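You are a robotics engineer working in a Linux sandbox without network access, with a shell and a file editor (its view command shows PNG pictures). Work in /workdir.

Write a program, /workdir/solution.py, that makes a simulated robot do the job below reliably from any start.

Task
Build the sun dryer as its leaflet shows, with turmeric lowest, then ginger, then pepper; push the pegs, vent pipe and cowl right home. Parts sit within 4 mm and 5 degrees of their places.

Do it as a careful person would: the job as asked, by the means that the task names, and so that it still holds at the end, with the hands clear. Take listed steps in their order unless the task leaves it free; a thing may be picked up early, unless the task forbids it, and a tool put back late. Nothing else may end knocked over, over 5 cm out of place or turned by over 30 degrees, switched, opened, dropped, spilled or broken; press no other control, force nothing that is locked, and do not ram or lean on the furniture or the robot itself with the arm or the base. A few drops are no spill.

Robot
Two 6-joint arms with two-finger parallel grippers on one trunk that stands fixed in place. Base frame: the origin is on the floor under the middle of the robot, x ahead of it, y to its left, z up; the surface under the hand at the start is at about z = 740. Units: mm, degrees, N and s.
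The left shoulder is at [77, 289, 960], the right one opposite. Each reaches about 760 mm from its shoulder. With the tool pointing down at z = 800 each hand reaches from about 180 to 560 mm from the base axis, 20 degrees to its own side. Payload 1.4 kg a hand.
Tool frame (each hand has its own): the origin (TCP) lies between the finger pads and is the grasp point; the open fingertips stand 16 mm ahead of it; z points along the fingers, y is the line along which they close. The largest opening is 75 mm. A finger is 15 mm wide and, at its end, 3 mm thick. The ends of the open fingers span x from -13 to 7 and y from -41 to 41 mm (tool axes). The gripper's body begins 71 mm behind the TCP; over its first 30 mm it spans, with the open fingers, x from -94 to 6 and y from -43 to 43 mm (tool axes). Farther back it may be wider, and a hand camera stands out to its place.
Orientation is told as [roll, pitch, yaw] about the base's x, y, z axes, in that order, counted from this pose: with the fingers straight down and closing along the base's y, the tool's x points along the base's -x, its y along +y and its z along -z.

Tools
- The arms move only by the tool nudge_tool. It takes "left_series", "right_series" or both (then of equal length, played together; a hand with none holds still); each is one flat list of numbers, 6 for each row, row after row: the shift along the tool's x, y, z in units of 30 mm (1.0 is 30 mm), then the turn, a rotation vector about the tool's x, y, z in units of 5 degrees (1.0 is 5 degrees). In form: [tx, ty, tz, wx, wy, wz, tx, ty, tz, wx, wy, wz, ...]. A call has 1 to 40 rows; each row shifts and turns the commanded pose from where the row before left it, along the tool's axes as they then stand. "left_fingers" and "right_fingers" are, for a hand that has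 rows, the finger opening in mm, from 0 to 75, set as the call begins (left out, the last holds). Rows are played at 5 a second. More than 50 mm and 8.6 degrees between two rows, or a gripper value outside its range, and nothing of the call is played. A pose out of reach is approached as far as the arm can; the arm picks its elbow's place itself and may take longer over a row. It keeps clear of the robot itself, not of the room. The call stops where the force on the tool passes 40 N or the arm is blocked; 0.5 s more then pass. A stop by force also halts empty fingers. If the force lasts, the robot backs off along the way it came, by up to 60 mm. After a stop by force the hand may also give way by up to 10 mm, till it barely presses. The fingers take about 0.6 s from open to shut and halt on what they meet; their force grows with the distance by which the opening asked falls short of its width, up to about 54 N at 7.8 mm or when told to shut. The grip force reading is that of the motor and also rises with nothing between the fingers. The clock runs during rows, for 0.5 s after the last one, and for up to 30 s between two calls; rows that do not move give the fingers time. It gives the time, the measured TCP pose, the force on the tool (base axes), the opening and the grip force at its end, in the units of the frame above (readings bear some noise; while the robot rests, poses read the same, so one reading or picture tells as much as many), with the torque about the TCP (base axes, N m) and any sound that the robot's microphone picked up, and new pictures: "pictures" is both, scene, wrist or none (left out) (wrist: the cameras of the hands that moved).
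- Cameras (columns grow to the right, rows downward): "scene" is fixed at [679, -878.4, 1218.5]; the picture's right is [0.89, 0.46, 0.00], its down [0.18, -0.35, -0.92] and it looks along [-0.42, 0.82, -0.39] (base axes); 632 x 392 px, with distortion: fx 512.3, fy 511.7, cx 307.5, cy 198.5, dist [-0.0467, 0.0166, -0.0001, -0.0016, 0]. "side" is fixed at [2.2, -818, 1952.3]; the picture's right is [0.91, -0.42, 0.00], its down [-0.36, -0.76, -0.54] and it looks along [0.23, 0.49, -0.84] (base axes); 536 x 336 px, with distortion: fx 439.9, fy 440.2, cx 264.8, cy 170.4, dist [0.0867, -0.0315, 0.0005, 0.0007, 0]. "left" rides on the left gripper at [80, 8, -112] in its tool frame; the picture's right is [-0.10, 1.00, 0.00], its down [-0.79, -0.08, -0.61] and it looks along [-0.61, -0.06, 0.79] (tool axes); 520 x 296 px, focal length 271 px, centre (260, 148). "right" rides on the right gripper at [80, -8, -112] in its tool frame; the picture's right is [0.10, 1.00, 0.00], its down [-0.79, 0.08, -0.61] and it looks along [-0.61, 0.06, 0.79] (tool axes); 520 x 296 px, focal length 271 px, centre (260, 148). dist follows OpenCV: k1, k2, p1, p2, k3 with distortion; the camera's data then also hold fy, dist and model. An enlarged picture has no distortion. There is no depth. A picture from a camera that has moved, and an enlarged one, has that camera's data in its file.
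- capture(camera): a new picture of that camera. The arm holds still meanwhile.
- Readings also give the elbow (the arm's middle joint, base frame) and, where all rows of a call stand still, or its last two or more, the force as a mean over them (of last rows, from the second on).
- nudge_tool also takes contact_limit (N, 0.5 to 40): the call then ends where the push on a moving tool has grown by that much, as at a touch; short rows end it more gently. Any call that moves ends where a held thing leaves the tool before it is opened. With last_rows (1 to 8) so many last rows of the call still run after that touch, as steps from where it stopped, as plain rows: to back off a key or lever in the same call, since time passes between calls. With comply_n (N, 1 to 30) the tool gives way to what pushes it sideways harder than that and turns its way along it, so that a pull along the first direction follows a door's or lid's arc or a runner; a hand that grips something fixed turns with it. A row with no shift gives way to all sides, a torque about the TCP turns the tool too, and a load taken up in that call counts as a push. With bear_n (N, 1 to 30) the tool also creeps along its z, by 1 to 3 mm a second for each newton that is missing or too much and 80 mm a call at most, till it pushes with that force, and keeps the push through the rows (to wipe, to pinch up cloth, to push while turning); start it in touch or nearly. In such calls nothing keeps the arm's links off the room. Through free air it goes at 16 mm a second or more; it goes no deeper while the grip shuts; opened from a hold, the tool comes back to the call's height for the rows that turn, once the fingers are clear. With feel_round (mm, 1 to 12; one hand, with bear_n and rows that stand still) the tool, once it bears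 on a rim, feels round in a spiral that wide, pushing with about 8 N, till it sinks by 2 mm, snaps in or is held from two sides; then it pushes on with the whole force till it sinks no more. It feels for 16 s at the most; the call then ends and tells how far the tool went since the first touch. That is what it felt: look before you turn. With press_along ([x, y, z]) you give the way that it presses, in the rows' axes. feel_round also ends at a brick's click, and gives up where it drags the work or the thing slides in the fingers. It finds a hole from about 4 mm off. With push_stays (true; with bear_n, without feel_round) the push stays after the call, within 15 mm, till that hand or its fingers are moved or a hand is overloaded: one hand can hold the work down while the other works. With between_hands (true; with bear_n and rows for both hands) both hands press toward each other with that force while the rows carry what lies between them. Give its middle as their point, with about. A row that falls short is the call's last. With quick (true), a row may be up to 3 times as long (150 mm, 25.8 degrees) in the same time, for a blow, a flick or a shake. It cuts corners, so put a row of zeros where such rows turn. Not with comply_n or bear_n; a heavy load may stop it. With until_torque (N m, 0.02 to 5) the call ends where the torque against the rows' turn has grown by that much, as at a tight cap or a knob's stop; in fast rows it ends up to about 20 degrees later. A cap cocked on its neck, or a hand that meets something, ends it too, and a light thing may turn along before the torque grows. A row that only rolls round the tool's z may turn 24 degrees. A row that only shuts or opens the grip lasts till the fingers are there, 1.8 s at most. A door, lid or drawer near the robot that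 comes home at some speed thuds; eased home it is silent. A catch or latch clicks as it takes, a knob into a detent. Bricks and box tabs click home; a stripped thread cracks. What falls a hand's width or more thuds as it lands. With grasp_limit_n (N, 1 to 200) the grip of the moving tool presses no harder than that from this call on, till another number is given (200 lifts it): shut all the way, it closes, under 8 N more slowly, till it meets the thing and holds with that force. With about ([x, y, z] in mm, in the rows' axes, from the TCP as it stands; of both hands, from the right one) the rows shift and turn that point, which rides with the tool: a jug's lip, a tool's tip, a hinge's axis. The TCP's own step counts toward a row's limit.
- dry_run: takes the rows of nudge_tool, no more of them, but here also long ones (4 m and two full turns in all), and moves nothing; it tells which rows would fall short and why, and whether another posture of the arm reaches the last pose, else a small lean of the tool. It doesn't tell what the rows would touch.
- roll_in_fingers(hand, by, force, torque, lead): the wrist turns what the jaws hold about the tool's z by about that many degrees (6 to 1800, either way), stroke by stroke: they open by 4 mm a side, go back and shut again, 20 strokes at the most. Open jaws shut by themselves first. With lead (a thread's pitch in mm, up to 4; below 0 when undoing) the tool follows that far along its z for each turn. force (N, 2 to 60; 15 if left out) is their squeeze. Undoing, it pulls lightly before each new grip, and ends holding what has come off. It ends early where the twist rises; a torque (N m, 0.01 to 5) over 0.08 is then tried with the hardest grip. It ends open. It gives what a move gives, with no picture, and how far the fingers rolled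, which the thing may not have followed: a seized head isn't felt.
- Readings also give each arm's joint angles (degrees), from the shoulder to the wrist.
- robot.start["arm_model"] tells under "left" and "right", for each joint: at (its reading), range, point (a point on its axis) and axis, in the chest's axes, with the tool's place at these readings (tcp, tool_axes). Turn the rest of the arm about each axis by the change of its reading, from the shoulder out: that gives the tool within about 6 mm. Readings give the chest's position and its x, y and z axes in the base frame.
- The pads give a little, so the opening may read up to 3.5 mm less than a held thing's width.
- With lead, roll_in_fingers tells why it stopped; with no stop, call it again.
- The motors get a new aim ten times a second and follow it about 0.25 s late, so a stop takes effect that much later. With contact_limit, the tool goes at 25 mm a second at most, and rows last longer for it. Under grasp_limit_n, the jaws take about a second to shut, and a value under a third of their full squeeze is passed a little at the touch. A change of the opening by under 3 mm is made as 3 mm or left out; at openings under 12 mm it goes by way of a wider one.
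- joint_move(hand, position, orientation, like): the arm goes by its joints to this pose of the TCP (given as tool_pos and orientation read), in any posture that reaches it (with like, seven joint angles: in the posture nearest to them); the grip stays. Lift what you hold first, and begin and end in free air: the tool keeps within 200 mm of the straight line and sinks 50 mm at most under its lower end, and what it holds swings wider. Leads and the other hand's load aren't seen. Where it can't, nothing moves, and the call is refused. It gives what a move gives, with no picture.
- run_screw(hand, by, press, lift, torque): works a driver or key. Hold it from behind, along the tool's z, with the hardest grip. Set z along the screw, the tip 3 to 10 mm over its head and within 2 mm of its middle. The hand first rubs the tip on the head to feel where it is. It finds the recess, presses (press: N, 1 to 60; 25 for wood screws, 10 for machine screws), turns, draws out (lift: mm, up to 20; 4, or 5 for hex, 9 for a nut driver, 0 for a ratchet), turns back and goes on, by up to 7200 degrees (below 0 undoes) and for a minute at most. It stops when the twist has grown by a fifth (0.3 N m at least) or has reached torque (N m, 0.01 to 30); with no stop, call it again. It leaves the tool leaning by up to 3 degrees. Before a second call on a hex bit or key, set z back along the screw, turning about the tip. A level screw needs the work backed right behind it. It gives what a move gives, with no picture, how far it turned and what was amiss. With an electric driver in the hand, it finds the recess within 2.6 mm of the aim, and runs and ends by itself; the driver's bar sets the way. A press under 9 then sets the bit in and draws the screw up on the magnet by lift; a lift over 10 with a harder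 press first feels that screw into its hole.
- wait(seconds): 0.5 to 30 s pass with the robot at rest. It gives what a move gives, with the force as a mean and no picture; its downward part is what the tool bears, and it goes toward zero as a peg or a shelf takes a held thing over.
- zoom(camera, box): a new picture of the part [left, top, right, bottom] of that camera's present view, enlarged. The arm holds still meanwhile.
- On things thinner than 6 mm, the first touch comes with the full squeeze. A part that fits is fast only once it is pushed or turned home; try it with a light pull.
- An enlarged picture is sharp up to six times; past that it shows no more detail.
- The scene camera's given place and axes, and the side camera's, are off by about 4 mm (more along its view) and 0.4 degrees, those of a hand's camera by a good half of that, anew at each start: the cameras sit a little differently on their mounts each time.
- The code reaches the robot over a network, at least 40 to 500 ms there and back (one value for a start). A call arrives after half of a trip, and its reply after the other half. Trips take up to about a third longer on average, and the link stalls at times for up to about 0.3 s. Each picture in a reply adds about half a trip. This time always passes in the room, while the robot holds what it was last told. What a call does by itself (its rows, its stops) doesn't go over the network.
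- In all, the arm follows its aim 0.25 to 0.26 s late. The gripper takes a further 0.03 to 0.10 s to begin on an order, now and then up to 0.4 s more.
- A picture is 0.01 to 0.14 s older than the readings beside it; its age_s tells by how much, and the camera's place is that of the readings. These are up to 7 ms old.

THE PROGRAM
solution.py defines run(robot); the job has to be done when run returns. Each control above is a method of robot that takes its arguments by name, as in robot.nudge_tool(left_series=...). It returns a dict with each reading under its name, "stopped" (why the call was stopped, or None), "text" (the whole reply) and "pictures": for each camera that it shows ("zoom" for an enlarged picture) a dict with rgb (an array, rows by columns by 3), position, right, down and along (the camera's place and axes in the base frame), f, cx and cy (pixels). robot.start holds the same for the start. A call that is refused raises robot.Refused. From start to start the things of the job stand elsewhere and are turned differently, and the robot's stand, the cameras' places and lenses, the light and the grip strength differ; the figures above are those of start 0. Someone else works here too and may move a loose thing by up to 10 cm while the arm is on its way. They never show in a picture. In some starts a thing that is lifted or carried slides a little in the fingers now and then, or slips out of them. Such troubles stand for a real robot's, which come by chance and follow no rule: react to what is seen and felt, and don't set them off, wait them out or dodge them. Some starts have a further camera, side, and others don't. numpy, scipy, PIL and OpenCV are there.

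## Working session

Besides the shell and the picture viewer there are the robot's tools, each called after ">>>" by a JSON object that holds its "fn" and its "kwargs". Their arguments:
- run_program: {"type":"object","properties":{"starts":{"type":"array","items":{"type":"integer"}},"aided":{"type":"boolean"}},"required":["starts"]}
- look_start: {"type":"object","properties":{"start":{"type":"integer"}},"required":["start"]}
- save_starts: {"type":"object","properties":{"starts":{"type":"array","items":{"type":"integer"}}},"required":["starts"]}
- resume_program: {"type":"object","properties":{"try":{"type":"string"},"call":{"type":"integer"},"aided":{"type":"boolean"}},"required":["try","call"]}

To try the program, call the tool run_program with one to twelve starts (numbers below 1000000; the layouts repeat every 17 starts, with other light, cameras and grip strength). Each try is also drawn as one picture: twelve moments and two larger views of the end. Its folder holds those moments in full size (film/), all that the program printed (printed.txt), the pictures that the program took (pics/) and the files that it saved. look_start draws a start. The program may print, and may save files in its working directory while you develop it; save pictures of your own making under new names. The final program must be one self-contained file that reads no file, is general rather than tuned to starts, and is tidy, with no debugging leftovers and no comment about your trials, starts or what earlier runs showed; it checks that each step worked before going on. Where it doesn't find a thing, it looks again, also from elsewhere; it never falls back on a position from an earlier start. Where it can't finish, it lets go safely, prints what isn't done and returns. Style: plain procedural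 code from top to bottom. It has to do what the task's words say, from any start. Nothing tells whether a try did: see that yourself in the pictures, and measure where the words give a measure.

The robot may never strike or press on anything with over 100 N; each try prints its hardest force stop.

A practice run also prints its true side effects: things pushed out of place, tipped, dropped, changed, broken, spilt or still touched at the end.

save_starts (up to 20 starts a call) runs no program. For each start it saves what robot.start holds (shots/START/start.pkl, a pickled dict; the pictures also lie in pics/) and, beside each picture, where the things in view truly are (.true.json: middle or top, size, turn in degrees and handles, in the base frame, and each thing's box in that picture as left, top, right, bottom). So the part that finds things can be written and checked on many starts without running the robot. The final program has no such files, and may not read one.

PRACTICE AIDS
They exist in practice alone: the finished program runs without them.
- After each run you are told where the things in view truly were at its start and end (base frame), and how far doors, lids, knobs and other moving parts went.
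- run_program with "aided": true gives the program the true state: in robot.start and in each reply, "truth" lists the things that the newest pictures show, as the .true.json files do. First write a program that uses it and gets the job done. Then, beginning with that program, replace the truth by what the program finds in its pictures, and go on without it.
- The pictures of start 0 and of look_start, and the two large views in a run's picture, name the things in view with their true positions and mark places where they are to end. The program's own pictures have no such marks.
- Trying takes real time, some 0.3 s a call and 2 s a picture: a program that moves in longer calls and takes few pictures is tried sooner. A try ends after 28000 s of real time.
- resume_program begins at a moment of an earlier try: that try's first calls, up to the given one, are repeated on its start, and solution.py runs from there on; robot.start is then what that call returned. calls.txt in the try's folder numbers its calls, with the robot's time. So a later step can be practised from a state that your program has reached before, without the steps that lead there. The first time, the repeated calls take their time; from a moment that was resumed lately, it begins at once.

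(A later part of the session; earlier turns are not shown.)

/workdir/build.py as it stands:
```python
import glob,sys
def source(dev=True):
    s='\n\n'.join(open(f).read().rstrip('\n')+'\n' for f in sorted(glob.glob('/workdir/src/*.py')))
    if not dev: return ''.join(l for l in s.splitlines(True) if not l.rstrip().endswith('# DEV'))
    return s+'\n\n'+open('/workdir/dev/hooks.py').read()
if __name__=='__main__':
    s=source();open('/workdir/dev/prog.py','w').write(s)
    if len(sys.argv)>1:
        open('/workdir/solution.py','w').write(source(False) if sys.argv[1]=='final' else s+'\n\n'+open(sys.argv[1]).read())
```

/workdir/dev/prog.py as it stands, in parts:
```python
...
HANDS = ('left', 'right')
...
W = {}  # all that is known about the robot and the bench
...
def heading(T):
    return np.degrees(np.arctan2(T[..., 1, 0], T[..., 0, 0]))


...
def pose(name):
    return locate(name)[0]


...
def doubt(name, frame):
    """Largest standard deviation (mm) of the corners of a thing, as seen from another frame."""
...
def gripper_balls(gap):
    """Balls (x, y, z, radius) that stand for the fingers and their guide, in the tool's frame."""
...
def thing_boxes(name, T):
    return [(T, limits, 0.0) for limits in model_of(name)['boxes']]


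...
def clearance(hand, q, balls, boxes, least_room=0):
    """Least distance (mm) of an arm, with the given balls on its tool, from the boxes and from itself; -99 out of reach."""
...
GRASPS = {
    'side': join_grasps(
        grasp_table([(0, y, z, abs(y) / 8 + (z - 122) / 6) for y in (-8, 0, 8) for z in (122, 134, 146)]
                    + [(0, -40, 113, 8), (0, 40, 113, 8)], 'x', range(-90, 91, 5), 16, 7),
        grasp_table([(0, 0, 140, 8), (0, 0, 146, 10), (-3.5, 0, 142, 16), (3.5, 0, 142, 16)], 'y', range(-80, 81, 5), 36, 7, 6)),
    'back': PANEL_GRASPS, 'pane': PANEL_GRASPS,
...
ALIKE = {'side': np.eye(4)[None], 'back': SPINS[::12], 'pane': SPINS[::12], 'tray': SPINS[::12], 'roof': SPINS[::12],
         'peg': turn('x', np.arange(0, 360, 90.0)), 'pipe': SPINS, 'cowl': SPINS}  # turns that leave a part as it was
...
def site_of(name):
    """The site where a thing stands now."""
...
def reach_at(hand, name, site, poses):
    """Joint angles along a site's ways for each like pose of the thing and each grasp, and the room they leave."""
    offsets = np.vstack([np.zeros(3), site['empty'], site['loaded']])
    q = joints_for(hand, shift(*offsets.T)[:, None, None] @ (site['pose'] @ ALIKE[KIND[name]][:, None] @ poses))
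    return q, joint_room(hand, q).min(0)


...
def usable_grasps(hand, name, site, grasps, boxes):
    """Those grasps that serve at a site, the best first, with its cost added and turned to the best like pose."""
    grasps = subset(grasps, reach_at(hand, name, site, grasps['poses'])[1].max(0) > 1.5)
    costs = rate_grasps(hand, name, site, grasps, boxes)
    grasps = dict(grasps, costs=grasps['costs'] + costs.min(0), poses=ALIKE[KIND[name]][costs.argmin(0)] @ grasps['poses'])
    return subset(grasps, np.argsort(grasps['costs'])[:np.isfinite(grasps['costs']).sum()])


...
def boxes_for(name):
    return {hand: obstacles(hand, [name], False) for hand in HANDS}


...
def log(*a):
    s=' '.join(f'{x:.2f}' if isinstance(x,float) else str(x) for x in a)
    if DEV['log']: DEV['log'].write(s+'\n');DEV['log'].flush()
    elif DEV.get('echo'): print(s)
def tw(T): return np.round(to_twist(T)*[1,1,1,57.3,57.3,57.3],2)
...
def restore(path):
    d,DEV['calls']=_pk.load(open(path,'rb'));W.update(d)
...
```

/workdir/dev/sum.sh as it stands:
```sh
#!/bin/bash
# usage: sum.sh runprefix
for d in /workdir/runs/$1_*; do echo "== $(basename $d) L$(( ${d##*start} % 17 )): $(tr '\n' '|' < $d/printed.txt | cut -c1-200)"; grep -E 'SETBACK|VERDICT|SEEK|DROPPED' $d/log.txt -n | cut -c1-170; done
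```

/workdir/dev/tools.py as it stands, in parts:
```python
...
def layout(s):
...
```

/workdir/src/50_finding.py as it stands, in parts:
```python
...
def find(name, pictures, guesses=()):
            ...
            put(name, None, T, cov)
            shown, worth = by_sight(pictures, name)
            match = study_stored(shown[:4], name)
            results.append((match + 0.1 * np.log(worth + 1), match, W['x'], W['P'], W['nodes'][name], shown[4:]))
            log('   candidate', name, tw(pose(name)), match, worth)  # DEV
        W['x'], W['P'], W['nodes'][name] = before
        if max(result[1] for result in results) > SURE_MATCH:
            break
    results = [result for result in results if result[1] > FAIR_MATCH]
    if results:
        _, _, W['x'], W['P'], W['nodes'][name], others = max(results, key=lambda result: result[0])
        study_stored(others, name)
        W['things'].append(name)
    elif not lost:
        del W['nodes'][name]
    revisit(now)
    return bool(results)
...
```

```bash
cd /workdir; python3 - <<'E'
import glob,re
for f in sorted(glob.glob('runs/03[89]_*/log.txt')+glob.glob('runs/04*/log.txt')):
    L=open(f).read().splitlines()
    out=[]
    for i,l in enumerate(L):
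        if l.startswith('  SEEK'):
            name=re.match(r'  SEEK (.*?) \[',l).group(1);best=0
            for m in L[i+1:i+900]:
                if m.startswith('   candidate '+name): best=max(best,float(m.split(']')[1].split()[0]))
                if m.startswith('  [') : break
            out.append(f'{name}:{best:.2f}')
    if out: print(f.split('/')[1],out)
E
```

```text
038_start128 ['pane:0.66', 'side 1:0.52', 'pipe:0.87']
039_start132 ['back:0.87', 'back:0.55']
039_start137 ['pepper:0.85']
039_start138 ['peg 2:0.57', 'peg 2:0.51']
039_start142 ['turmeric:0.90']
041_start209 ['pane:0.72']
042_start210 ['side 1:0.78']
042_start211 ['side 2:0.81']
042_start215 ['peg 2:0.53', 'peg 2:0.57', 'roof:0.76']
042_start216 ['side 1:0.73', 'side 2:0.72', 'side 1:0.76', 'side 2:0.75']
042_start218 ['pipe:0.88', 'back:0.85']
```

```bash
cd /workdir; sed -i 's/    results = \[result for result in results if result\[1\] > FAIR_MATCH\]/    results = [result for result in results if result[1] > GOOD_MATCH]/' src/50_finding.py; grep -n 'result\[1\] >' src/50_finding.py; python3 build.py dev/empty.py; python3 -c "print([(s,s%17) for s in range(227,245)])"; df -h /workdir | tail -1; du -sh runs
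```

```text
234:    results = [result for result in results if result[1] > GOOD_MATCH]
[(227, 6), (228, 7), (229, 8), (230, 9), (231, 10), (232, 11), (233, 12), (234, 13), (235, 14), (236, 15), (237, 16), (238, 0), (239, 1), (240, 2), (241, 3), (242, 4), (243, 5), (244, 6)]
/dev/vda        252G   16G   66G  20% /
15G	runs
```

>>> {"fn": "run_program", "kwargs": {"starts": [227,228,229,232,233,235,236,237], "aided": true}}

```text
start 227: the program ran to its end; ended at 1198 s after 750 calls; force stops 0; side effects: none; picture: runs/043_start227/film.png
truly, at the start (base frame, mm): slate dryer base middle [467.0, -128.0, 760.0], turned -34.0 degrees; dryer side middle [559.0, -345.0, 832.0], turned -84.0 degrees; dryer side middle [565.0, -395.0, 832.0], turned 96.0 degrees; black back panel middle [572.0, -460.0, 814.0], turned 6.0 degrees; turmeric tray middle [293.0, 117.0, 749.0], turned -77.0 degrees; ginger tray middle [475.0, 120.0, 749.0], turned -102.0 degrees; pepper tray middle [427.0, 342.0, 749.0], turned 91.0 degrees; framed front pane middle [577.0, -509.0, 814.0], turned 6.0 degrees; glazed dryer roof middle [310.0, -409.0, 754.0], turned -99.0 degrees; roof peg middle [233.0, -72.0, 747.0], turned 174.0 degrees; roof peg middle [275.0, -223.0, 747.0], turned -150.0 degrees; black vent pipe middle [584.0, 166.0, 754.0], turned 33.0 degrees; vent cowl middle [577.0, 301.0, 754.0], turned -60.0 degrees; panel holder middle [568.0, -425.0, 756.0], turned -84.0 degrees
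truly, at the end (base frame, mm): slate dryer base middle [467.0, -128.0, 760.0], turned -34.0 degrees; dryer side middle [529.0, -170.0, 840.0], turned 146.0 degrees; dryer side middle [404.0, -86.0, 840.0], turned -34.0 degrees; black back panel middle [435.0, -176.0, 822.0], turned -34.0 degrees; turmeric tray middle [467.0, -128.0, 799.0], turned -34.0 degrees; ginger tray middle [467.0, -127.0, 831.0], turned -33.0 degrees; pepper tray middle [467.0, -127.0, 863.0], turned -33.0 degrees; framed front pane middle [499.0, -80.0, 822.0], turned -34.0 degrees; glazed dryer roof middle [467.0, -128.0, 899.0], turned -34.0 degrees; roof peg middle [536.0, -175.0, 904.0], turned 146.0 degrees; roof peg middle [398.0, -81.0, 904.0], turned -34.0 degrees; black vent pipe middle [467.0, -128.0, 926.0], turned -94.0 degrees; vent cowl middle [467.0, -128.0, 958.0], turned -109.0 degrees; red handwheel middle [310.0, 475.0, 748.0], turned -90.0 degrees; wing nut middle [315.0, 565.0, 749.0], turned -120.0 degrees; press spindle middle [495.0, 495.0, 785.0], turned -90.0 degrees
The dryer is built.
setbacks 1 cpu 68

start 228: the program ran to its end; ended at 1383 s after 786 calls; force stops 0; side effects: none; picture: runs/043_start228/film.png
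truly, at the start (base frame, mm): slate dryer base middle [474.0, -126.0, 760.0], turned 167.0 degrees; dryer side middle [511.0, -311.0, 832.0], turned -72.0 degrees; dryer side middle [526.0, -359.0, 832.0], turned 108.0 degrees; black back panel middle [545.0, -421.0, 814.0], turned 18.0 degrees; turmeric tray middle [284.0, 105.0, 749.0], turned -85.0 degrees; ginger tray middle [419.0, 106.0, 749.0], turned -81.0 degrees; pepper tray middle [397.0, 346.0, 749.0], turned 38.0 degrees; framed front pane middle [560.0, -469.0, 814.0], turned 18.0 degrees; glazed dryer roof middle [293.0, -420.0, 754.0], turned -94.0 degrees; roof peg middle [294.0, -54.0, 747.0], turned -147.0 degrees; roof peg middle [234.0, -209.0, 747.0], turned -96.0 degrees; black vent pipe middle [567.0, 45.0, 754.0], turned 13.0 degrees; vent cowl middle [538.0, 123.0, 754.0], turned -55.0 degrees; panel holder middle [535.0, -387.0, 756.0], turned -72.0 degrees; red handwheel middle [310.0, 475.0, 748.0], turned -90.0 degrees
truly, at the end (base frame, mm): slate dryer base middle [474.0, -126.0, 760.0], turned 167.0 degrees; dryer side middle [548.0, -142.0, 840.0], turned 167.0 degrees; dryer side middle [401.0, -110.0, 840.0], turned -13.0 degrees; black back panel middle [462.0, -182.0, 822.0], turned -12.0 degrees; turmeric tray middle [476.0, -126.0, 799.0], turned -12.0 degrees; ginger tray middle [474.0, -126.0, 831.0], turned -12.0 degrees; pepper tray middle [473.0, -124.0, 863.0], turned -12.0 degrees; framed front pane middle [487.0, -69.0, 822.0], turned -12.0 degrees; glazed dryer roof middle [475.0, -126.0, 899.0], turned -12.0 degrees; roof peg middle [556.0, -144.0, 904.0], turned 167.0 degrees; roof peg middle [393.0, -108.0, 904.0], turned -12.0 degrees; black vent pipe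 middle [475.0, -126.0, 926.0], turned 137.0 degrees; vent cowl middle [475.0, -126.0, 958.0], turned -53.0 degrees; red handwheel middle [310.0, 475.0, 748.0], turned -90.0 degrees; press spindle middle [495.0, 495.0, 785.0], turned -90.0 degrees; wing nut middle [315.0, 565.0, 749.0], turned -120.0 degrees
The dryer is built.
setbacks 2 cpu 72

start 229: the program ran to its end; ended at 1174 s after 791 calls; force stops 0; side effects: none; picture: runs/043_start229/film.png
truly, at the start (base frame, mm): slate dryer base middle [471.0, -190.0, 760.0], turned 26.0 degrees; dryer side middle [598.0, -387.0, 832.0], turned -96.0 degrees; dryer side middle [592.0, -437.0, 832.0], turned 84.0 degrees; black back panel middle [585.0, -502.0, 814.0], turned -6.0 degrees; turmeric tray middle [278.0, 58.0, 749.0], turned 135.0 degrees; ginger tray middle [435.0, 55.0, 749.0], turned -90.0 degrees; pepper tray middle [311.0, 216.0, 749.0], turned 4.0 degrees; framed front pane middle [579.0, -551.0, 814.0], turned -6.0 degrees; glazed dryer roof middle [357.0, -501.0, 754.0], turned -87.0 degrees; roof peg middle [251.0, -56.0, 747.0], turned -6.0 degrees; roof peg middle [280.0, -313.0, 747.0], turned -1.0 degrees; black vent pipe middle [544.0, -5.0, 754.0], turned -129.0 degrees; vent cowl middle [565.0, 136.0, 754.0], turned 134.0 degrees; red handwheel middle [310.0, 425.0, 748.0], turned -90.0 degrees
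truly, at the end (base frame, mm): slate dryer base middle [472.0, -191.0, 760.0], turned 26.0 degrees; dryer side middle [539.0, -158.0, 840.0], turned -154.0 degrees; dryer side middle [404.0, -224.0, 840.0], turned 27.0 degrees; black back panel middle [446.0, -138.0, 822.0], turned 26.0 degrees; turmeric tray middle [471.0, -190.0, 799.0], turned 26.0 degrees; ginger tray middle [471.0, -191.0, 831.0], turned -154.0 degrees; pepper tray middle [472.0, -191.0, 863.0], turned 27.0 degrees; framed front pane middle [498.0, -243.0, 822.0], turned 26.0 degrees; glazed dryer roof middle [473.0, -191.0, 899.0], turned 26.0 degrees; roof peg middle [397.0, -228.0, 904.0], turned 26.0 degrees; roof peg middle [547.0, -154.0, 904.0], turned -154.0 degrees; black vent pipe middle [473.0, -191.0, 926.0], turned 115.0 degrees; vent cowl middle [473.0, -191.0, 958.0], turned 131.0 degrees; red handwheel middle [310.0, 425.0, 748.0], turned -90.0 degrees; wing nut middle [315.0, 515.0, 749.0], turned -120.0 degrees; press spindle middle [495.0, 445.0, 785.0], turned -90.0 degrees
The dryer is built.
setbacks 1 cpu 65

start 232: the program ran to its end; ended at 1000 s after 661 calls; force stops 0; side effects: none; picture: runs/043_start232/film.png
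truly, at the start (base frame, mm): slate dryer base middle [445.0, -155.0, 760.0], turned -90.0 degrees; dryer side middle [506.0, -362.0, 832.0], turned -92.0 degrees; dryer side middle [504.0, -412.0, 832.0], turned 88.0 degrees; black back panel middle [502.0, -477.0, 814.0], turned -2.0 degrees; turmeric tray middle [279.0, -44.0, 749.0], turned 93.0 degrees; ginger tray middle [412.0, 96.0, 749.0], turned -100.0 degrees; pepper tray middle [259.0, 172.0, 749.0], turned 64.0 degrees; framed front pane middle [500.0, -527.0, 814.0], turned -2.0 degrees; glazed dryer roof middle [317.0, -437.0, 754.0], turned -89.0 degrees; roof peg middle [323.0, -261.0, 747.0], turned -83.0 degrees; roof peg middle [251.0, -279.0, 747.0], turned -105.0 degrees; black vent pipe middle [582.0, -106.0, 754.0], turned 130.0 degrees; vent cowl middle [595.0, 46.0, 754.0], turned -98.0 degrees; panel holder middle [503.0, -442.0, 756.0], turned -92.0 degrees
truly, at the end (base frame, mm): slate dryer base middle [445.0, -155.0, 760.0], turned -90.0 degrees; dryer side middle [446.0, -80.0, 840.0], turned -91.0 degrees; dryer side middle [445.0, -230.0, 840.0], turned 89.0 degrees; black back panel middle [504.0, -155.0, 822.0], turned 90.0 degrees; turmeric tray middle [447.0, -155.0, 799.0], turned 89.0 degrees; ginger tray middle [445.0, -155.0, 831.0], turned -91.0 degrees; pepper tray middle [446.0, -155.0, 863.0], turned -90.0 degrees; framed front pane middle [388.0, -153.0, 822.0], turned 90.0 degrees; glazed dryer roof middle [447.0, -154.0, 899.0], turned -91.0 degrees; roof peg middle [447.0, -71.0, 904.0], turned -91.0 degrees; roof peg middle [445.0, -238.0, 904.0], turned 90.0 degrees; black vent pipe middle [447.0, -154.0, 926.0], turned 164.0 degrees; vent cowl middle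 [447.0, -154.0, 958.0], turned -84.0 degrees; wing nut middle [315.0, 515.0, 749.0], turned -120.0 degrees; red handwheel middle [310.0, 425.0, 748.0], turned -90.0 degrees; press spindle middle [495.0, 445.0, 785.0], turned -90.0 degrees
The dryer is built.
setbacks 0 cpu 65

start 233: the program ran to its end; ended at 1307 s after 818 calls; force stops 0; side effects: none; picture: runs/043_start233/film.png
truly, at the start (base frame, mm): slate dryer base middle [421.0, -115.0, 760.0], turned -19.0 degrees; dryer side middle [521.0, -330.0, 832.0], turned -63.0 degrees; dryer side middle [543.0, -375.0, 832.0], turned 117.0 degrees; black back panel middle [573.0, -433.0, 814.0], turned 27.0 degrees; turmeric tray middle [201.0, 42.0, 749.0], turned -100.0 degrees; ginger tray middle [396.0, 99.0, 749.0], turned -83.0 degrees; pepper tray middle [225.0, 275.0, 749.0], turned 131.0 degrees; framed front pane middle [595.0, -477.0, 814.0], turned 27.0 degrees; glazed dryer roof middle [305.0, -396.0, 754.0], turned -103.0 degrees; roof peg middle [226.0, -73.0, 747.0], turned 132.0 degrees; roof peg middle [206.0, -151.0, 747.0], turned -110.0 degrees; black vent pipe middle [512.0, 140.0, 754.0], turned 126.0 degrees; vent cowl middle [574.0, 249.0, 754.0], turned 100.0 degrees; panel holder middle [557.0, -401.0, 756.0], turned -63.0 degrees; sun dryer leaflet middle [686.0, -18.0, 873.0], turned -87.0 degrees; red handwheel middle [260.0, 475.0, 748.0], turned -90.0 degrees
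truly, at the end (base frame, mm): slate dryer base middle [421.0, -115.0, 760.0], turned -19.0 degrees; dryer side middle [493.0, -139.0, 840.0], turned 161.0 degrees; dryer side middle [351.0, -90.0, 840.0], turned -19.0 degrees; black back panel middle [402.0, -170.0, 822.0], turned -19.0 degrees; turmeric tray middle [422.0, -115.0, 799.0], turned -19.0 degrees; ginger tray middle [422.0, -115.0, 831.0], turned -19.0 degrees; pepper tray middle [421.0, -115.0, 863.0], turned 161.0 degrees; framed front pane middle [440.0, -60.0, 822.0], turned -19.0 degrees; glazed dryer roof middle [422.0, -114.0, 899.0], turned -19.0 degrees; roof peg middle [501.0, -142.0, 904.0], turned 161.0 degrees; roof peg middle [343.0, -87.0, 904.0], turned -19.0 degrees; black vent pipe middle [422.0, -114.0, 926.0], turned 86.0 degrees; vent cowl middle [422.0, -114.0, 958.0], turned 50.0 degrees; press spindle middle [445.0, 495.0, 785.0], turned -90.0 degrees; red handwheel middle [260.0, 475.0, 748.0], turned -90.0 degrees; brass column middle [445.0, 555.0, 792.0], turned -90.0 degrees
The dryer is built.
setbacks 2 cpu 109

start 235: the program ran to its end; ended at 1151 s after 703 calls; force stops 0; side effects: none; picture: runs/043_start235/film.png
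truly, at the start (base frame, mm): slate dryer base middle [430.0, 8.0, 760.0], turned -93.0 degrees; dryer side middle [487.0, -222.0, 832.0], turned -86.0 degrees; dryer side middle [491.0, -272.0, 832.0], turned 94.0 degrees; black back panel middle [495.0, -336.0, 814.0], turned 4.0 degrees; turmeric tray middle [286.0, 291.0, 749.0], turned -88.0 degrees; ginger tray middle [451.0, 243.0, 749.0], turned -94.0 degrees; pepper tray middle [345.0, 448.0, 749.0], turned -11.0 degrees; framed front pane middle [498.0, -386.0, 814.0], turned 4.0 degrees; glazed dryer roof middle [304.0, -255.0, 754.0], turned -95.0 degrees; roof peg middle [274.0, 53.0, 747.0], turned 73.0 degrees; roof peg middle [233.0, -51.0, 747.0], turned -144.0 degrees; black vent pipe middle [580.0, 81.0, 754.0], turned -124.0 degrees; vent cowl middle [568.0, 331.0, 754.0], turned 169.0 degrees; panel holder middle [493.0, -302.0, 756.0], turned -86.0 degrees; sun dryer leaflet middle [737.0, 163.0, 873.0], turned -86.0 degrees
truly, at the end (base frame, mm): slate dryer base middle [430.0, 8.0, 760.0], turned -93.0 degrees; dryer side middle [435.0, 83.0, 840.0], turned -93.0 degrees; dryer side middle [427.0, -67.0, 840.0], turned 87.0 degrees; black back panel middle [488.0, 4.0, 822.0], turned 87.0 degrees; turmeric tray middle [430.0, 8.0, 799.0], turned 87.0 degrees; ginger tray middle [430.0, 8.0, 831.0], turned -93.0 degrees; pepper tray middle [430.0, 8.0, 863.0], turned -93.0 degrees; framed front pane middle [372.0, 10.0, 822.0], turned 87.0 degrees; glazed dryer roof middle [431.0, 8.0, 899.0], turned -93.0 degrees; roof peg middle [435.0, 91.0, 904.0], turned -92.0 degrees; roof peg middle [426.0, -76.0, 904.0], turned 87.0 degrees; black vent pipe middle [431.0, 8.0, 926.0], turned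 -167.0 degrees; vent cowl middle [431.0, 8.0, 958.0], turned 152.0 degrees; red handwheel middle [310.0, 625.0, 748.0], turned -90.0 degrees; press spindle middle [495.0, 645.0, 785.0], turned -90.0 degrees; press beam middle [400.0, 695.0, 750.0], turned -90.0 degrees
The dryer is built.
setbacks 1 cpu 70

start 236: the program ran to its end; ended at 1219 s after 688 calls; force stops 0; side effects: none; picture: runs/043_start236/film.png
truly, at the start (base frame, mm): slate dryer base middle [489.0, 2.0, 760.0], turned 91.0 degrees; dryer side middle [491.0, -190.0, 832.0], turned -81.0 degrees; dryer side middle [499.0, -240.0, 832.0], turned 99.0 degrees; black back panel middle [509.0, -304.0, 814.0], turned 9.0 degrees; turmeric tray middle [263.0, 376.0, 749.0], turned -96.0 degrees; ginger tray middle [389.0, 282.0, 749.0], turned -92.0 degrees; pepper tray middle [458.0, 486.0, 749.0], turned -31.0 degrees; framed front pane middle [517.0, -353.0, 814.0], turned 9.0 degrees; glazed dryer roof middle [312.0, -285.0, 754.0], turned -95.0 degrees; roof peg middle [291.0, -30.0, 747.0], turned 170.0 degrees; roof peg middle [283.0, 96.0, 747.0], turned -169.0 degrees; black vent pipe middle [511.0, 269.0, 754.0], turned -151.0 degrees; vent cowl middle [496.0, 346.0, 754.0], turned -120.0 degrees; panel holder middle [504.0, -269.0, 756.0], turned -81.0 degrees
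truly, at the end (base frame, mm): slate dryer base middle [489.0, 2.0, 760.0], turned 91.0 degrees; dryer side middle [491.0, -73.0, 840.0], turned 91.0 degrees; dryer side middle [488.0, 77.0, 840.0], turned -89.0 degrees; black back panel middle [548.0, 3.0, 822.0], turned 91.0 degrees; turmeric tray middle [490.0, 1.0, 799.0], turned 91.0 degrees; ginger tray middle [490.0, 3.0, 831.0], turned -89.0 degrees; pepper tray middle [490.0, 3.0, 863.0], turned -89.0 degrees; framed front pane middle [432.0, 0.0, 822.0], turned 91.0 degrees; glazed dryer roof middle [490.0, 2.0, 899.0], turned -89.0 degrees; roof peg middle [491.0, -81.0, 904.0], turned 90.0 degrees; roof peg middle [488.0, 86.0, 904.0], turned -88.0 degrees; black vent pipe middle [490.0, 2.0, 926.0], turned -179.0 degrees; vent cowl middle [490.0, 2.0, 958.0], turned 166.0 degrees; red handwheel middle [310.0, 625.0, 748.0], turned -90.0 degrees; press spindle middle [495.0, 645.0, 785.0], turned -90.0 degrees; press beam middle [400.0, 695.0, 750.0], turned -90.0 degrees
The dryer is built.
setbacks 1 cpu 65

start 237: the program ran to its end; ended at 1697 s after 848 calls; force stops 0; side effects: none; picture: runs/043_start237/film.png
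truly, at the start (base frame, mm): slate dryer base middle [398.0, -25.0, 760.0], turned -86.0 degrees; dryer side middle [613.0, -235.0, 832.0], turned -121.0 degrees; dryer side middle [587.0, -277.0, 832.0], turned 59.0 degrees; black back panel middle [553.0, -333.0, 814.0], turned -31.0 degrees; turmeric tray middle [257.0, 357.0, 749.0], turned 179.0 degrees; ginger tray middle [278.0, 203.0, 749.0], turned -110.0 degrees; pepper tray middle [484.0, 405.0, 749.0], turned 175.0 degrees; framed front pane middle [527.0, -375.0, 814.0], turned -31.0 degrees; glazed dryer roof middle [309.0, -331.0, 754.0], turned 87.0 degrees; roof peg middle [220.0, -18.0, 747.0], turned -6.0 degrees; roof peg middle [167.0, -204.0, 747.0], turned 87.0 degrees; black vent pipe middle [534.0, 82.0, 754.0], turned 60.0 degrees; vent cowl middle [508.0, 258.0, 754.0], turned -141.0 degrees; sun dryer leaflet middle [690.0, 101.0, 873.0], turned -91.0 degrees; panel holder middle [572.0, -303.0, 756.0], turned -121.0 degrees; press spindle middle [445.0, 595.0, 785.0], turned -90.0 degrees
truly, at the end (base frame, mm): slate dryer base middle [398.0, -25.0, 760.0], turned -86.0 degrees; dryer side middle [403.0, -100.0, 840.0], turned 94.0 degrees; dryer side middle [392.0, 50.0, 840.0], turned -86.0 degrees; black back panel middle [455.0, -22.0, 822.0], turned 94.0 degrees; turmeric tray middle [398.0, -24.0, 799.0], turned 94.0 degrees; ginger tray middle [398.0, -25.0, 831.0], turned 94.0 degrees; pepper tray middle [398.0, -25.0, 863.0], turned 94.0 degrees; framed front pane middle [340.0, -30.0, 822.0], turned 94.0 degrees; glazed dryer roof middle [398.0, -24.0, 899.0], turned 94.0 degrees; roof peg middle [403.0, -108.0, 904.0], turned 94.0 degrees; roof peg middle [167.0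, -204.0, 747.0], turned 87.0 degrees; black vent pipe middle [419.0, 251.0, 755.0], turned -17.0 degrees; vent cowl middle [508.0, 258.0, 754.0], turned -141.0 degrees; press spindle middle [445.0, 595.0, 785.0], turned -90.0 degrees; red handwheel middle [260.0, 575.0, 748.0], turned -90.0 degrees; brass column middle [445.0, 655.0, 792.0], turned -90.0 degrees
Stopped: the peg 2 did not come to sit in its place
Not done: peg 2, pipe, cowl
setbacks 7 cpu 112
```

```bash
cd /workdir; dev/sum.sh 043; grep -E '^front|PLAN' runs/043_start237/log.txt | cut -c1-250
```

```text
== 043_start227 L6: The dryer is built.|setbacks 1 cpu 68|
1191:SETBACK pepper the pepper was not where it had been seen
1325:  SEEK pepper [([473.0, 319.0, 749.0], 92.0, 0, [740.0, 758.0])]
2647:VERDICT side 1:0.2 side 2:0.9 back:0.8 turmeric:0.3 ginger:1.4 pepper:1.6 pane:0.3 roof:0.8 peg 1:2.0 peg 2:1.1 pipe:0.9 cowl:1.1
== 043_start228 L7: The dryer is built.|setbacks 2 cpu 72|
767:SETBACK back the back was not where it had been seen
888:  SEEK back [([463.0, -182.0, 822.0], -13.0, 0, [760.0, 884.0])]
1314:SETBACK pepper the arm was stopped on its way
1438:  SEEK pepper [([419.0, 306.0, 749.0], 35.0, 0, [740.0, 758.0])]
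2821:VERDICT side 1:1.1 side 2:1.0 back:1.0 turmeric:2.2 ginger:0.4 pepper:1.7 pane:0.5 roof:1.5 peg 1:0.8 peg 2:2.2 pipe:1.6 cowl:1.8
== 043_start229 L8: The dryer is built.|setbacks 1 cpu 65|
356:SETBACK side 1 with this grip, the place for the side 1 is out of reach
2648:VERDICT side 1:0.3 side 2:1.1 back:1.4 turmeric:1.6 ginger:1.0 pepper:0.6 pane:0.5 roof:1.4 peg 1:1.9 peg 2:1.2 pipe:1.5 cowl:1.6
== 043_start232 L11: The dryer is built.|setbacks 0 cpu 65|
2390:VERDICT side 1:0.5 side 2:0.4 back:1.0 turmeric:1.7 ginger:0.5 pepper:0.4 pane:1.6 roof:1.7 peg 1:0.5 peg 2:1.9 pipe:1.6 cowl:1.6
== 043_start233 L12: The dryer is built.|setbacks 2 cpu 109|
1070:SETBACK turmeric no clear way was found
1071:  SETBACK aside no clear way was found
1072:  SETBACK aside no clear way was found
1073:  SETBACK aside no clear way was found
1213:  SEEK turmeric [([463.0, 9.0, 768.0], -20.0, 1, [758.0, 778.0])]
1652:SETBACK pepper the pepper was not where it had been seen
1786:  SEEK pepper [([278.0, 246.0, 749.0], 131.0, 0, [740.0, 758.0])]
3096:VERDICT side 1:1.0 side 2:0.5 back:0.5 turmeric:0.7 ginger:0.6 pepper:0.6 pane:0.6 roof:0.8 peg 1:1.5 peg 2:1.3 pipe:0.8 cowl:0.8
== 043_start235 L14: The dryer is built.|setbacks 1 cpu 70|
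1720:SETBACK peg 2 the arm was stopped on its way
1889:  SEEK peg 2 [([434.0, 91.0, 904.0], -92.0, 0, [897.0, 911.0]), ([260.0, -80.0, 747.0], 180.0, 0, [740.0, 754.0])]
2620:VERDICT side 1:0.6 side 2:0.7 back:0.8 turmeric:0.2 ginger:0.3 pepper:0.5 pane:1.2 roof:0.4 peg 1:0.9 peg 2:1.7 pipe:0.3 cowl:0.4
== 043_start236 L15: The dryer is built.|setbacks 1 cpu 65|
743:SETBACK turmeric the turmeric was not where it had been seen
877:  SEEK turmeric [([243.0, 282.0, 749.0], -78.0, 0, [740.0, 758.0])]
2448:VERDICT side 1:0.7 side 2:0.7 back:1.2 turmeric:1.5 ginger:1.6 pepper:1.6 pane:1.4 roof:1.3 peg 1:0.9 peg 2:2.0 pipe:1.4 cowl:1.4
== 043_start237 L16: Stopped: the peg 2 did not come to sit in its place|Not done: peg 2, pipe, cowl|setbacks 7 cpu 112|
2078:SETBACK peg 2 no grasp was found that serves both where it lies and where it goes
2203:SETBACK peg 2 no grasp was found that serves both where it lies and where it goes
2327:SETBACK peg 2 no grasp was found that serves both where it lies and where it goes
2447:SETBACK peg 2 no grasp was found that serves both where it lies and where it goes
2582:  SEEK ginger [([398.0, -25.0, 831.0], 94.0, 0, [822.0, 840.0])]
2667:SETBACK peg 2 no grasp was found that serves both where it lies and where it goes
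2789:SETBACK peg 2 no grasp was found that serves both where it lies and where it goes
2914:SETBACK peg 2 no grasp was found that serves both where it lies and where it goes
3038:VERDICT side 1:0.2 side 2:1.2 back:1.2 turmeric:1.0 ginger:0.1 pepper:0.1 pane:1.3 roof:0.9 peg 1:1.1 peg 2:379.3 pipe:325.2 cowl:365.5
front 180.00 {'peg 1': 71, 'peg 2': 71, 'side 1': 64, 'side 2': 64, 'back': 11, 'turmeric': 68, 'ginger': 13, 'pepper': 12, 'pane': 24, 'roof': 14, 'pipe': 64, 'cowl': 7}
PLAN peg 1 right 30.14 None [  -8.      0.     14.33   -0.   -170.01   -0.  ]
PLAN pipe left 31.82 None [  8.69   2.33  40.    11.78 -89.45  11.78]
PLAN side 1 right 18.62 None [  -0.     -4.24  126.24 -100.85  100.85   41.77]
PLAN side 1 left 7.17 base [  0.     4.24 126.24 100.85 100.85 -41.77]
PLAN side 2 right 15.86 None [  0.     3.86 126.6  104.1  104.1  -37.89]
PLAN side 2 left 6.50 base [  -0.     -2.54  127.44 -113.45  113.45   25.15]
PLAN back right 11.30 base [ -4.01   0.   102.46   0.   138.01  -0.  ]
PLAN turmeric left 27.13 None [ 12.    45.7   26.     0.   180.01  -0.  ]
PLAN turmeric left 12.42 base [-36.   -45.7   26.     0.   180.01   0.  ]
PLAN ginger left 13.49 base [-25.25 -45.7   25.93   0.   174.01   0.  ]
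PLAN pepper left 12.43 base [ -1.25 -45.7   25.93   0.   174.01   0.  ]
PLAN pane right 24.17 base [ 12.8   -0.   127.     0.   120.01  -0.  ]
PLAN roof right 13.71 base [ -2.42   2.42  33.4   61.68 148.91 -10.88]
PLAN peg 1 right 15.32 base [ -12.     -0.     14.33 -179.33    0.    -15.69]
```

View /workdir/runs/043_start237/film.png

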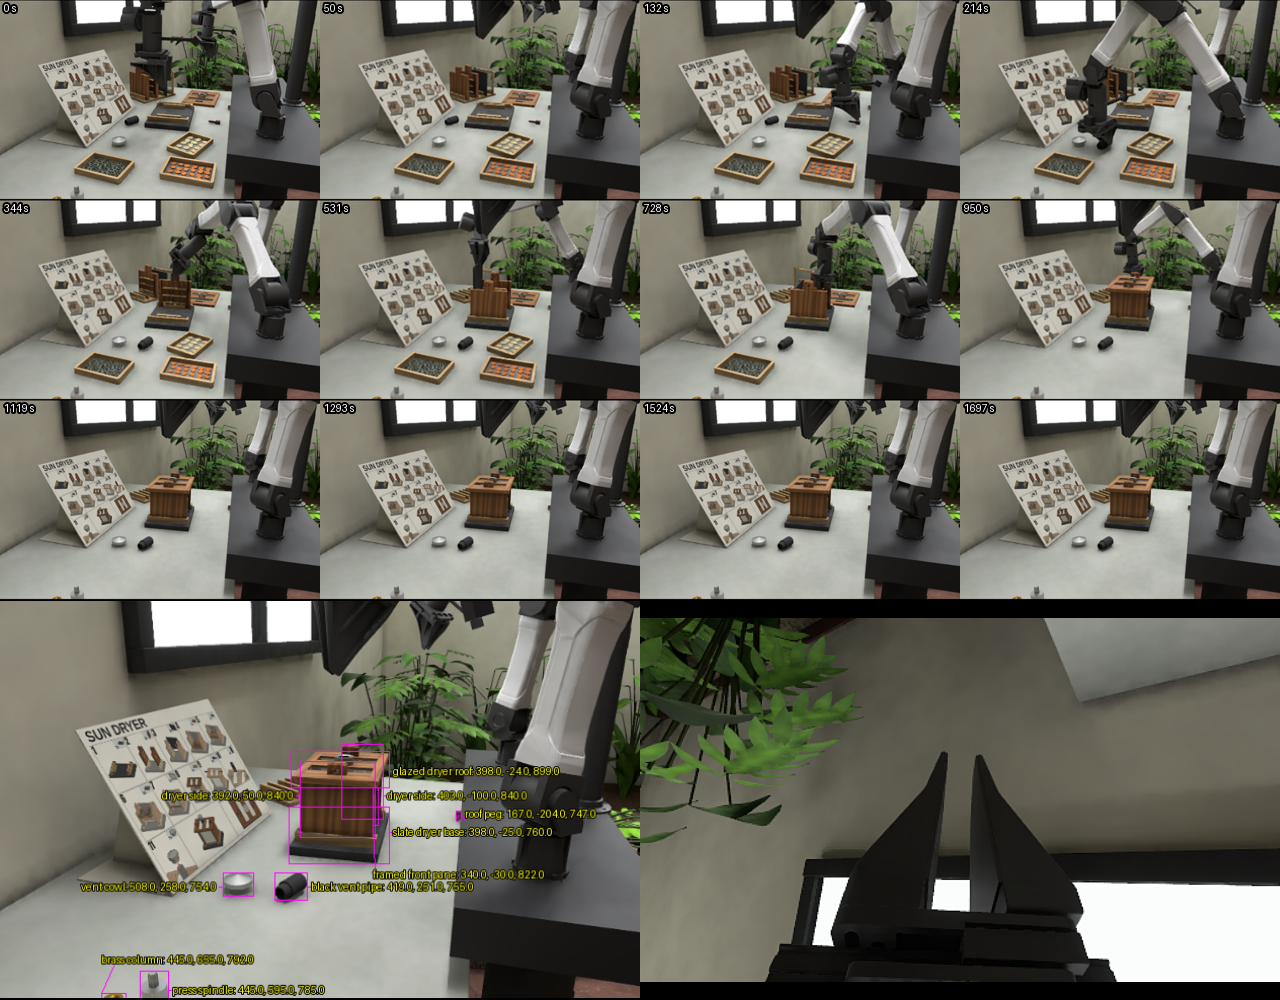

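```bash
cd /workdir/dev; cat > t_peg.py <<'E'
from tools import *
for s in range(17):
    L=layout(s);print(s,[ (n,L[n][:2,3].round().tolist(),round(heading(L[n]))) for n in ('base','peg 1','peg 2') if n in L])
W.clear();restore(sorted(glob.glob('/workdir/runs/043_start237/ck_*.pkl'))[0])
name='peg 2';print(tw(pose(name)),tw(pose('shelf')),np.round(W['unseen']).tolist())
src,boxes=site_of(name),boxes_for(name);G=GRASPS['peg']
for h in HANDS:
    q,room=reach_at(h,name,src,G['poses']);print(h,(room>1.5).sum())
    ok=room>1.5
    for k in range(len(q)):
        g=clearance(h,q[k][ok],gripper_balls(26),boxes[h]);g2=clearance(h,q[k][ok],gripper_balls(26),thing_boxes('shelf',pose('shelf'))+boxes[h][:2])
        print(k,g.max(initial=-99),g2.max(initial=-99))
    print(len(usable_grasps(h,name,src,G,boxes[h])['costs']))
E
python3 t_peg.py; ls /workdir/runs | grep -E 'start(16|33|50|67|84|101|118|135|220|203)$'
```

```text
0 [('base', [401.0, -89.0], -98), ('peg 1', [188.0, 1.0], -157), ('peg 2', [220.0, -70.0], 131)]
1 [('base', [485.0, -80.0], 69), ('peg 1', [286.0, 31.0], 11), ('peg 2', [323.0, -119.0], -176)]
2 [('base', [447.0, 26.0], -93), ('peg 1', [307.0, 62.0], -73), ('peg 2', [318.0, -102.0], 173)]
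3 [('base', [453.0, -126.0], 0), ('peg 1', [283.0, -68.0], -161), ('peg 2', [308.0, -260.0], 142)]
4 [('base', [424.0, -133.0], -97), ('peg 1', [262.0, -174.0], -29), ('peg 2', [216.0, -256.0], 23)]
5 [('base', [448.0, -73.0], 178), ('peg 1', [256.0, -1.0], 84), ('peg 2', [274.0, -88.0], -90)]
6 [('base', [467.0, -128.0], -34), ('peg 1', [238.0, -73.0], 174), ('peg 2', [280.0, -220.0], -150)]
7 [('base', [474.0, -126.0], 167), ('peg 1', [299.0, -51.0], -147), ('peg 2', [235.0, -204.0], -96)]
8 [('base', [471.0, -190.0], 26), ('peg 1', [246.0, -55.0], -6), ('peg 2', [275.0, -313.0], -1)]
9 [('base', [396.0, -150.0], -87), ('peg 1', [266.0, -100.0], -77), ('peg 2', [257.0, -204.0], 15)]
10 [('base', [467.0, -3.0], 24), ('peg 1', [333.0, 160.0], 99), ('peg 2', [265.0, 60.0], -168)]
11 [('base', [446.0, -155.0], -90), ('peg 1', [322.0, -256.0], -83), ('peg 2', [253.0, -274.0], -105)]
12 [('base', [421.0, -115.0], -19), ('peg 1', [230.0, -77.0], 132), ('peg 2', [208.0, -146.0], -110)]
13 [('base', [480.0, -173.0], -84), ('peg 1', [272.0, -154.0], -80), ('peg 2', [275.0, -259.0], -123)]
14 [('base', [430.0, 8.0], -93), ('peg 1', [272.0, 48.0], 73), ('peg 2', [237.0, -48.0], -144)]
15 [('base', [489.0, 2.0], 91), ('peg 1', [288.0, 97.0], -169), ('peg 2', [296.0, -31.0], 170)]
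16 [('base', [398.0, -25.0], -86), ('peg 1', [215.0, -17.0], -6), ('peg 2', [167.0, -209.0], 87)]
[ 162.86 -213.36  746.99   -0.      0.     86.89] [159.05  -3.19 857.83  -0.04   0.17  -0.04] [[250.0, 292.0, 543.0, 594.0, 0.0, 775.0, 0.0], [328.0, 370.0, 543.0, 633.0, 0.0, 775.0, 0.0], [418.0, 484.0, 564.0, 633.0, 0.0, 775.0, 0.0], [619.0, 793.0, 147.0, 321.0, 0.0, 775.0, 0.0], [637.0, 787.0, -138.0, -30.0, 0.0, 775.0, 0.0], [259.0, 283.0, 549.0, 570.0, 0.0, 860.0, 0.0], [331.0, 370.0, 546.0, 636.0, 0.0, 860.0, 0.0], [421.0, 469.0, 567.0, 636.0, 0.0, 860.0, 0.0], [640.0, 796.0, 165.0, 324.0, 0.0, 860.0, 0.0], [652.0, 790.0, -135.0, -39.0, 0.0, 860.0, 0.0]]
left 152
0 -23.337878564925248 -23.337878564925248
1 -19.0 -19.0
2 -11.59090909090909 -10.5076904296875
3 -11.59090909090909 -8.5076904296875
4 -19.0 -19.0
0
right 338
0 9.87698767320165 9.87698767320165
1 10.299978256225586 12.2508544921875
2 2.630329348006338 3.2821085228110256
3 2.6243936790610256 3.276172853865713
4 10.712193596804315 12.897585015220772
0
```

```bash
cd /workdir/dev; cat > t_peg.py <<'E'
from tools import *
W.clear();restore(sorted(glob.glob('/workdir/runs/043_start237/ck_*.pkl'))[int(sys.argv[1])])
name='peg 2';print(tw(pose(name)),tw(pose('shelf')),doubt('shelf',name),doubt('shelf','right'), tw(pose('mount right')),W['x'][W['arms']['right']][:6])
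src,boxes=site_of(name),boxes_for(name);G=GRASPS['peg'];h='right'
q,room=reach_at(h,name,src,G['poses'])
rows=[]
for a,b in zip(*np.nonzero(room>-3)):
    T=src['pose']@ALIKE['peg'][a]@G['poses'][b]
    g=[clearance(h,q[k][a,b][None],gripper_balls(G['openings'][b] if k<3 else G['widths'][b]),boxes[h],-5)[0] for k in range(len(q))]
    own=clearance(h,q[0][a,b][None],gripper_balls(G['openings'][b]),thing_boxes(name,src['pose']),-5)[0]
    rows.append((min(g),room[a,b],own,G['widths'][b],np.round(g,1),T[:3,2],T[:3,0],q[0][a,b]))
for r in sorted(rows,key=lambda r:-r[0])[:10]: print(*[np.round(x,2) for x in r])
E
python3 t_peg.py 0; python3 t_peg.py -1 | head -6; grep -n 'shelf' ../runs/043_start237/log.txt | head -20
```

```text
[ 162.86 -213.36  746.99   -0.      0.     86.89] [159.05  -3.19 857.83  -0.04   0.17  -0.04] 10.626080153762484 3.8349451137845225 [  41.4  -306.12  961.2    -0.35   -0.91   -0.  ] [-0.23  0.1  -0.02 -3.75 -1.02  0.77]
-0.44 27.35 1.07 18 [ 2.3  9.9 -0.4 -0.3 10.9] [-0.57  0.03 -0.82] [-0.82  0.04  0.57] [ 16.2   42.37 123.5   48.43  78.58  15.68]
-0.44 27.35 1.07 18 [ 2.3  9.9 -0.4 -0.3 10.9] [-0.57  0.03 -0.82] [-0.82  0.04  0.57] [ 16.2   42.37 123.5   48.43  78.58  15.68]
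-1.28 31.2 1.28 18 [ 9.4  7.7 -1.3 -1.1  8.7] [-0.5   0.03 -0.87] [-0.86  0.05  0.5 ] [ 17.02  37.34 128.19  43.75  79.57  17.32]
-1.28 31.2 1.28 18 [ 9.4  7.7 -1.3 -1.1  8.7] [-0.5   0.03 -0.87] [-0.86  0.05  0.5 ] [ 17.02  37.34 128.19  43.75  79.57  17.32]
-1.74 32.51 1.47 18 [ 9.4  3.4 -1.7 -1.7  4.5] [-0.34  0.02 -0.94] [-0.94  0.05  0.34] [ 19.16  27.31 137.48  34.6   81.96  20.85]
-1.74 34.95 1.42 18 [ 9.9  5.5 -1.7 -1.7  6.6] [-0.42  0.02 -0.91] [-0.9   0.05  0.42] [ 18.    32.31 132.85  39.14  80.69  19.04]
-1.74 34.95 1.42 18 [ 9.9  5.5 -1.7 -1.7  6.6] [-0.42  0.02 -0.91] [-0.9   0.05  0.42] [ 18.    32.31 132.85  39.14  80.69  19.04]
-1.74 32.51 1.47 18 [ 9.4  3.4 -1.7 -1.7  4.5] [-0.34  0.02 -0.94] [-0.94  0.05  0.34] [ 19.16  27.31 137.48  34.6   81.96  20.85]
-7.7 23.42 0.91 18 [-7.7 10.3  0.4  0.6  8.3] [-0.64  0.03 -0.77] [-0.76  0.04  0.64] [ 15.51  47.42 118.78  53.15  77.71  14.1 ]
-7.7 23.42 0.91 18 [-7.7 10.3  0.4  0.6  8.3] [-0.64  0.03 -0.77] [-0.76  0.04  0.64] [ 15.51  47.42 118.78  53.15  77.71  14.1 ]
[ 163.42 -212.75  746.77   -0.01   -0.03   86.83] [159.73  -3.08 857.55  -0.05   0.23  -0.08] 8.095199872674053 2.5763197506917086 [  41.66 -305.63  960.59   -0.27   -1.02   -0.  ] [-0.15  0.32 -0.15 -3.63 -0.88  0.91]
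0.48 23.48 0.91 18 [ 4.2 11.5  0.5  0.7 13.2] [-0.64  0.04 -0.77] [-0.77  0.04  0.64] [ 15.46  47.47 118.75  53.21  77.72  14.14]
0.48 23.48 0.91 18 [ 4.2 11.5  0.5  0.7 13.2] [-0.64  0.04 -0.77] [-0.77  0.04  0.64] [ 15.46  47.47 118.75  53.21  77.72  14.14]
-0.34 27.41 1.07 18 [ 8.6 10.  -0.3 -0.2 11. ] [-0.57  0.03 -0.82] [-0.82  0.05  0.57] [ 16.15  42.42 123.47  48.49  78.6   15.72]
-0.34 27.41 1.07 18 [ 8.6 10.  -0.3 -0.2 11. ] [-0.57  0.03 -0.82] [-0.82  0.05  0.57] [ 16.15  42.42 123.47  48.49  78.6   15.72]
-1.17 31.25 1.28 18 [ 9.1  7.8 -1.2 -1.   8.8] [-0.5   0.03 -0.87] [-0.86  0.05  0.5 ] [ 16.98  37.39 128.16  43.82  79.58  17.36]
229:      fit scene f512 shelf m0.72 n349 w5.4 d5.2mm 0.2deg
230:      fit left f271 shelf m0.99 n127 w0.8 d2.0mm 0.2deg
231:      fit right f271 shelf m0.99 n108 w0.7 d1.3mm 0.0deg
232:      fit left f271 shelf m1.00 n79 w0.6 d0.4mm 0.1deg
233:   still shelf 4 0.92
243:      fit right f271 shelf m1.00 n27 w1.6 d0.3mm 0.0deg
597:      fit left f271 shelf m0.16 n19 w0.4 d0.2mm 0.0deg
817:      fit left f271 shelf m0.17 n13 w0.5 d0.2mm 0.0deg
1334:      fit left f271 shelf m0.78 n21 w0.7 d0.0mm 0.0deg
2197:      fit scene f512 shelf m0.75 n351 w4.0 d1.7mm 0.1deg
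2198:      fit left f271 shelf m1.00 n62 w0.7 d0.2mm 0.1deg
2200:      fit left f271 shelf m0.99 n123 w0.7 d2.0mm 0.1deg
2201:      fit right f271 shelf m1.00 n92 w0.7 d0.4mm 0.0deg
2202:   still shelf 4 0.92
2321:      fit scene f512 shelf m0.76 n351 w4.0 d1.4mm 0.1deg
2322:      fit right f271 shelf m0.82 n76 w0.7 d0.2mm 0.1deg
2324:      fit right f271 shelf m0.99 n156 w0.7 d2.2mm 0.1deg
2325:      fit left f271 shelf m0.97 n71 w0.4 d0.5mm 0.1deg
2326:   still shelf 4 0.86
2440:      fit scene f512 shelf m0.76 n352 w4.0 d1.5mm 0.1deg
```

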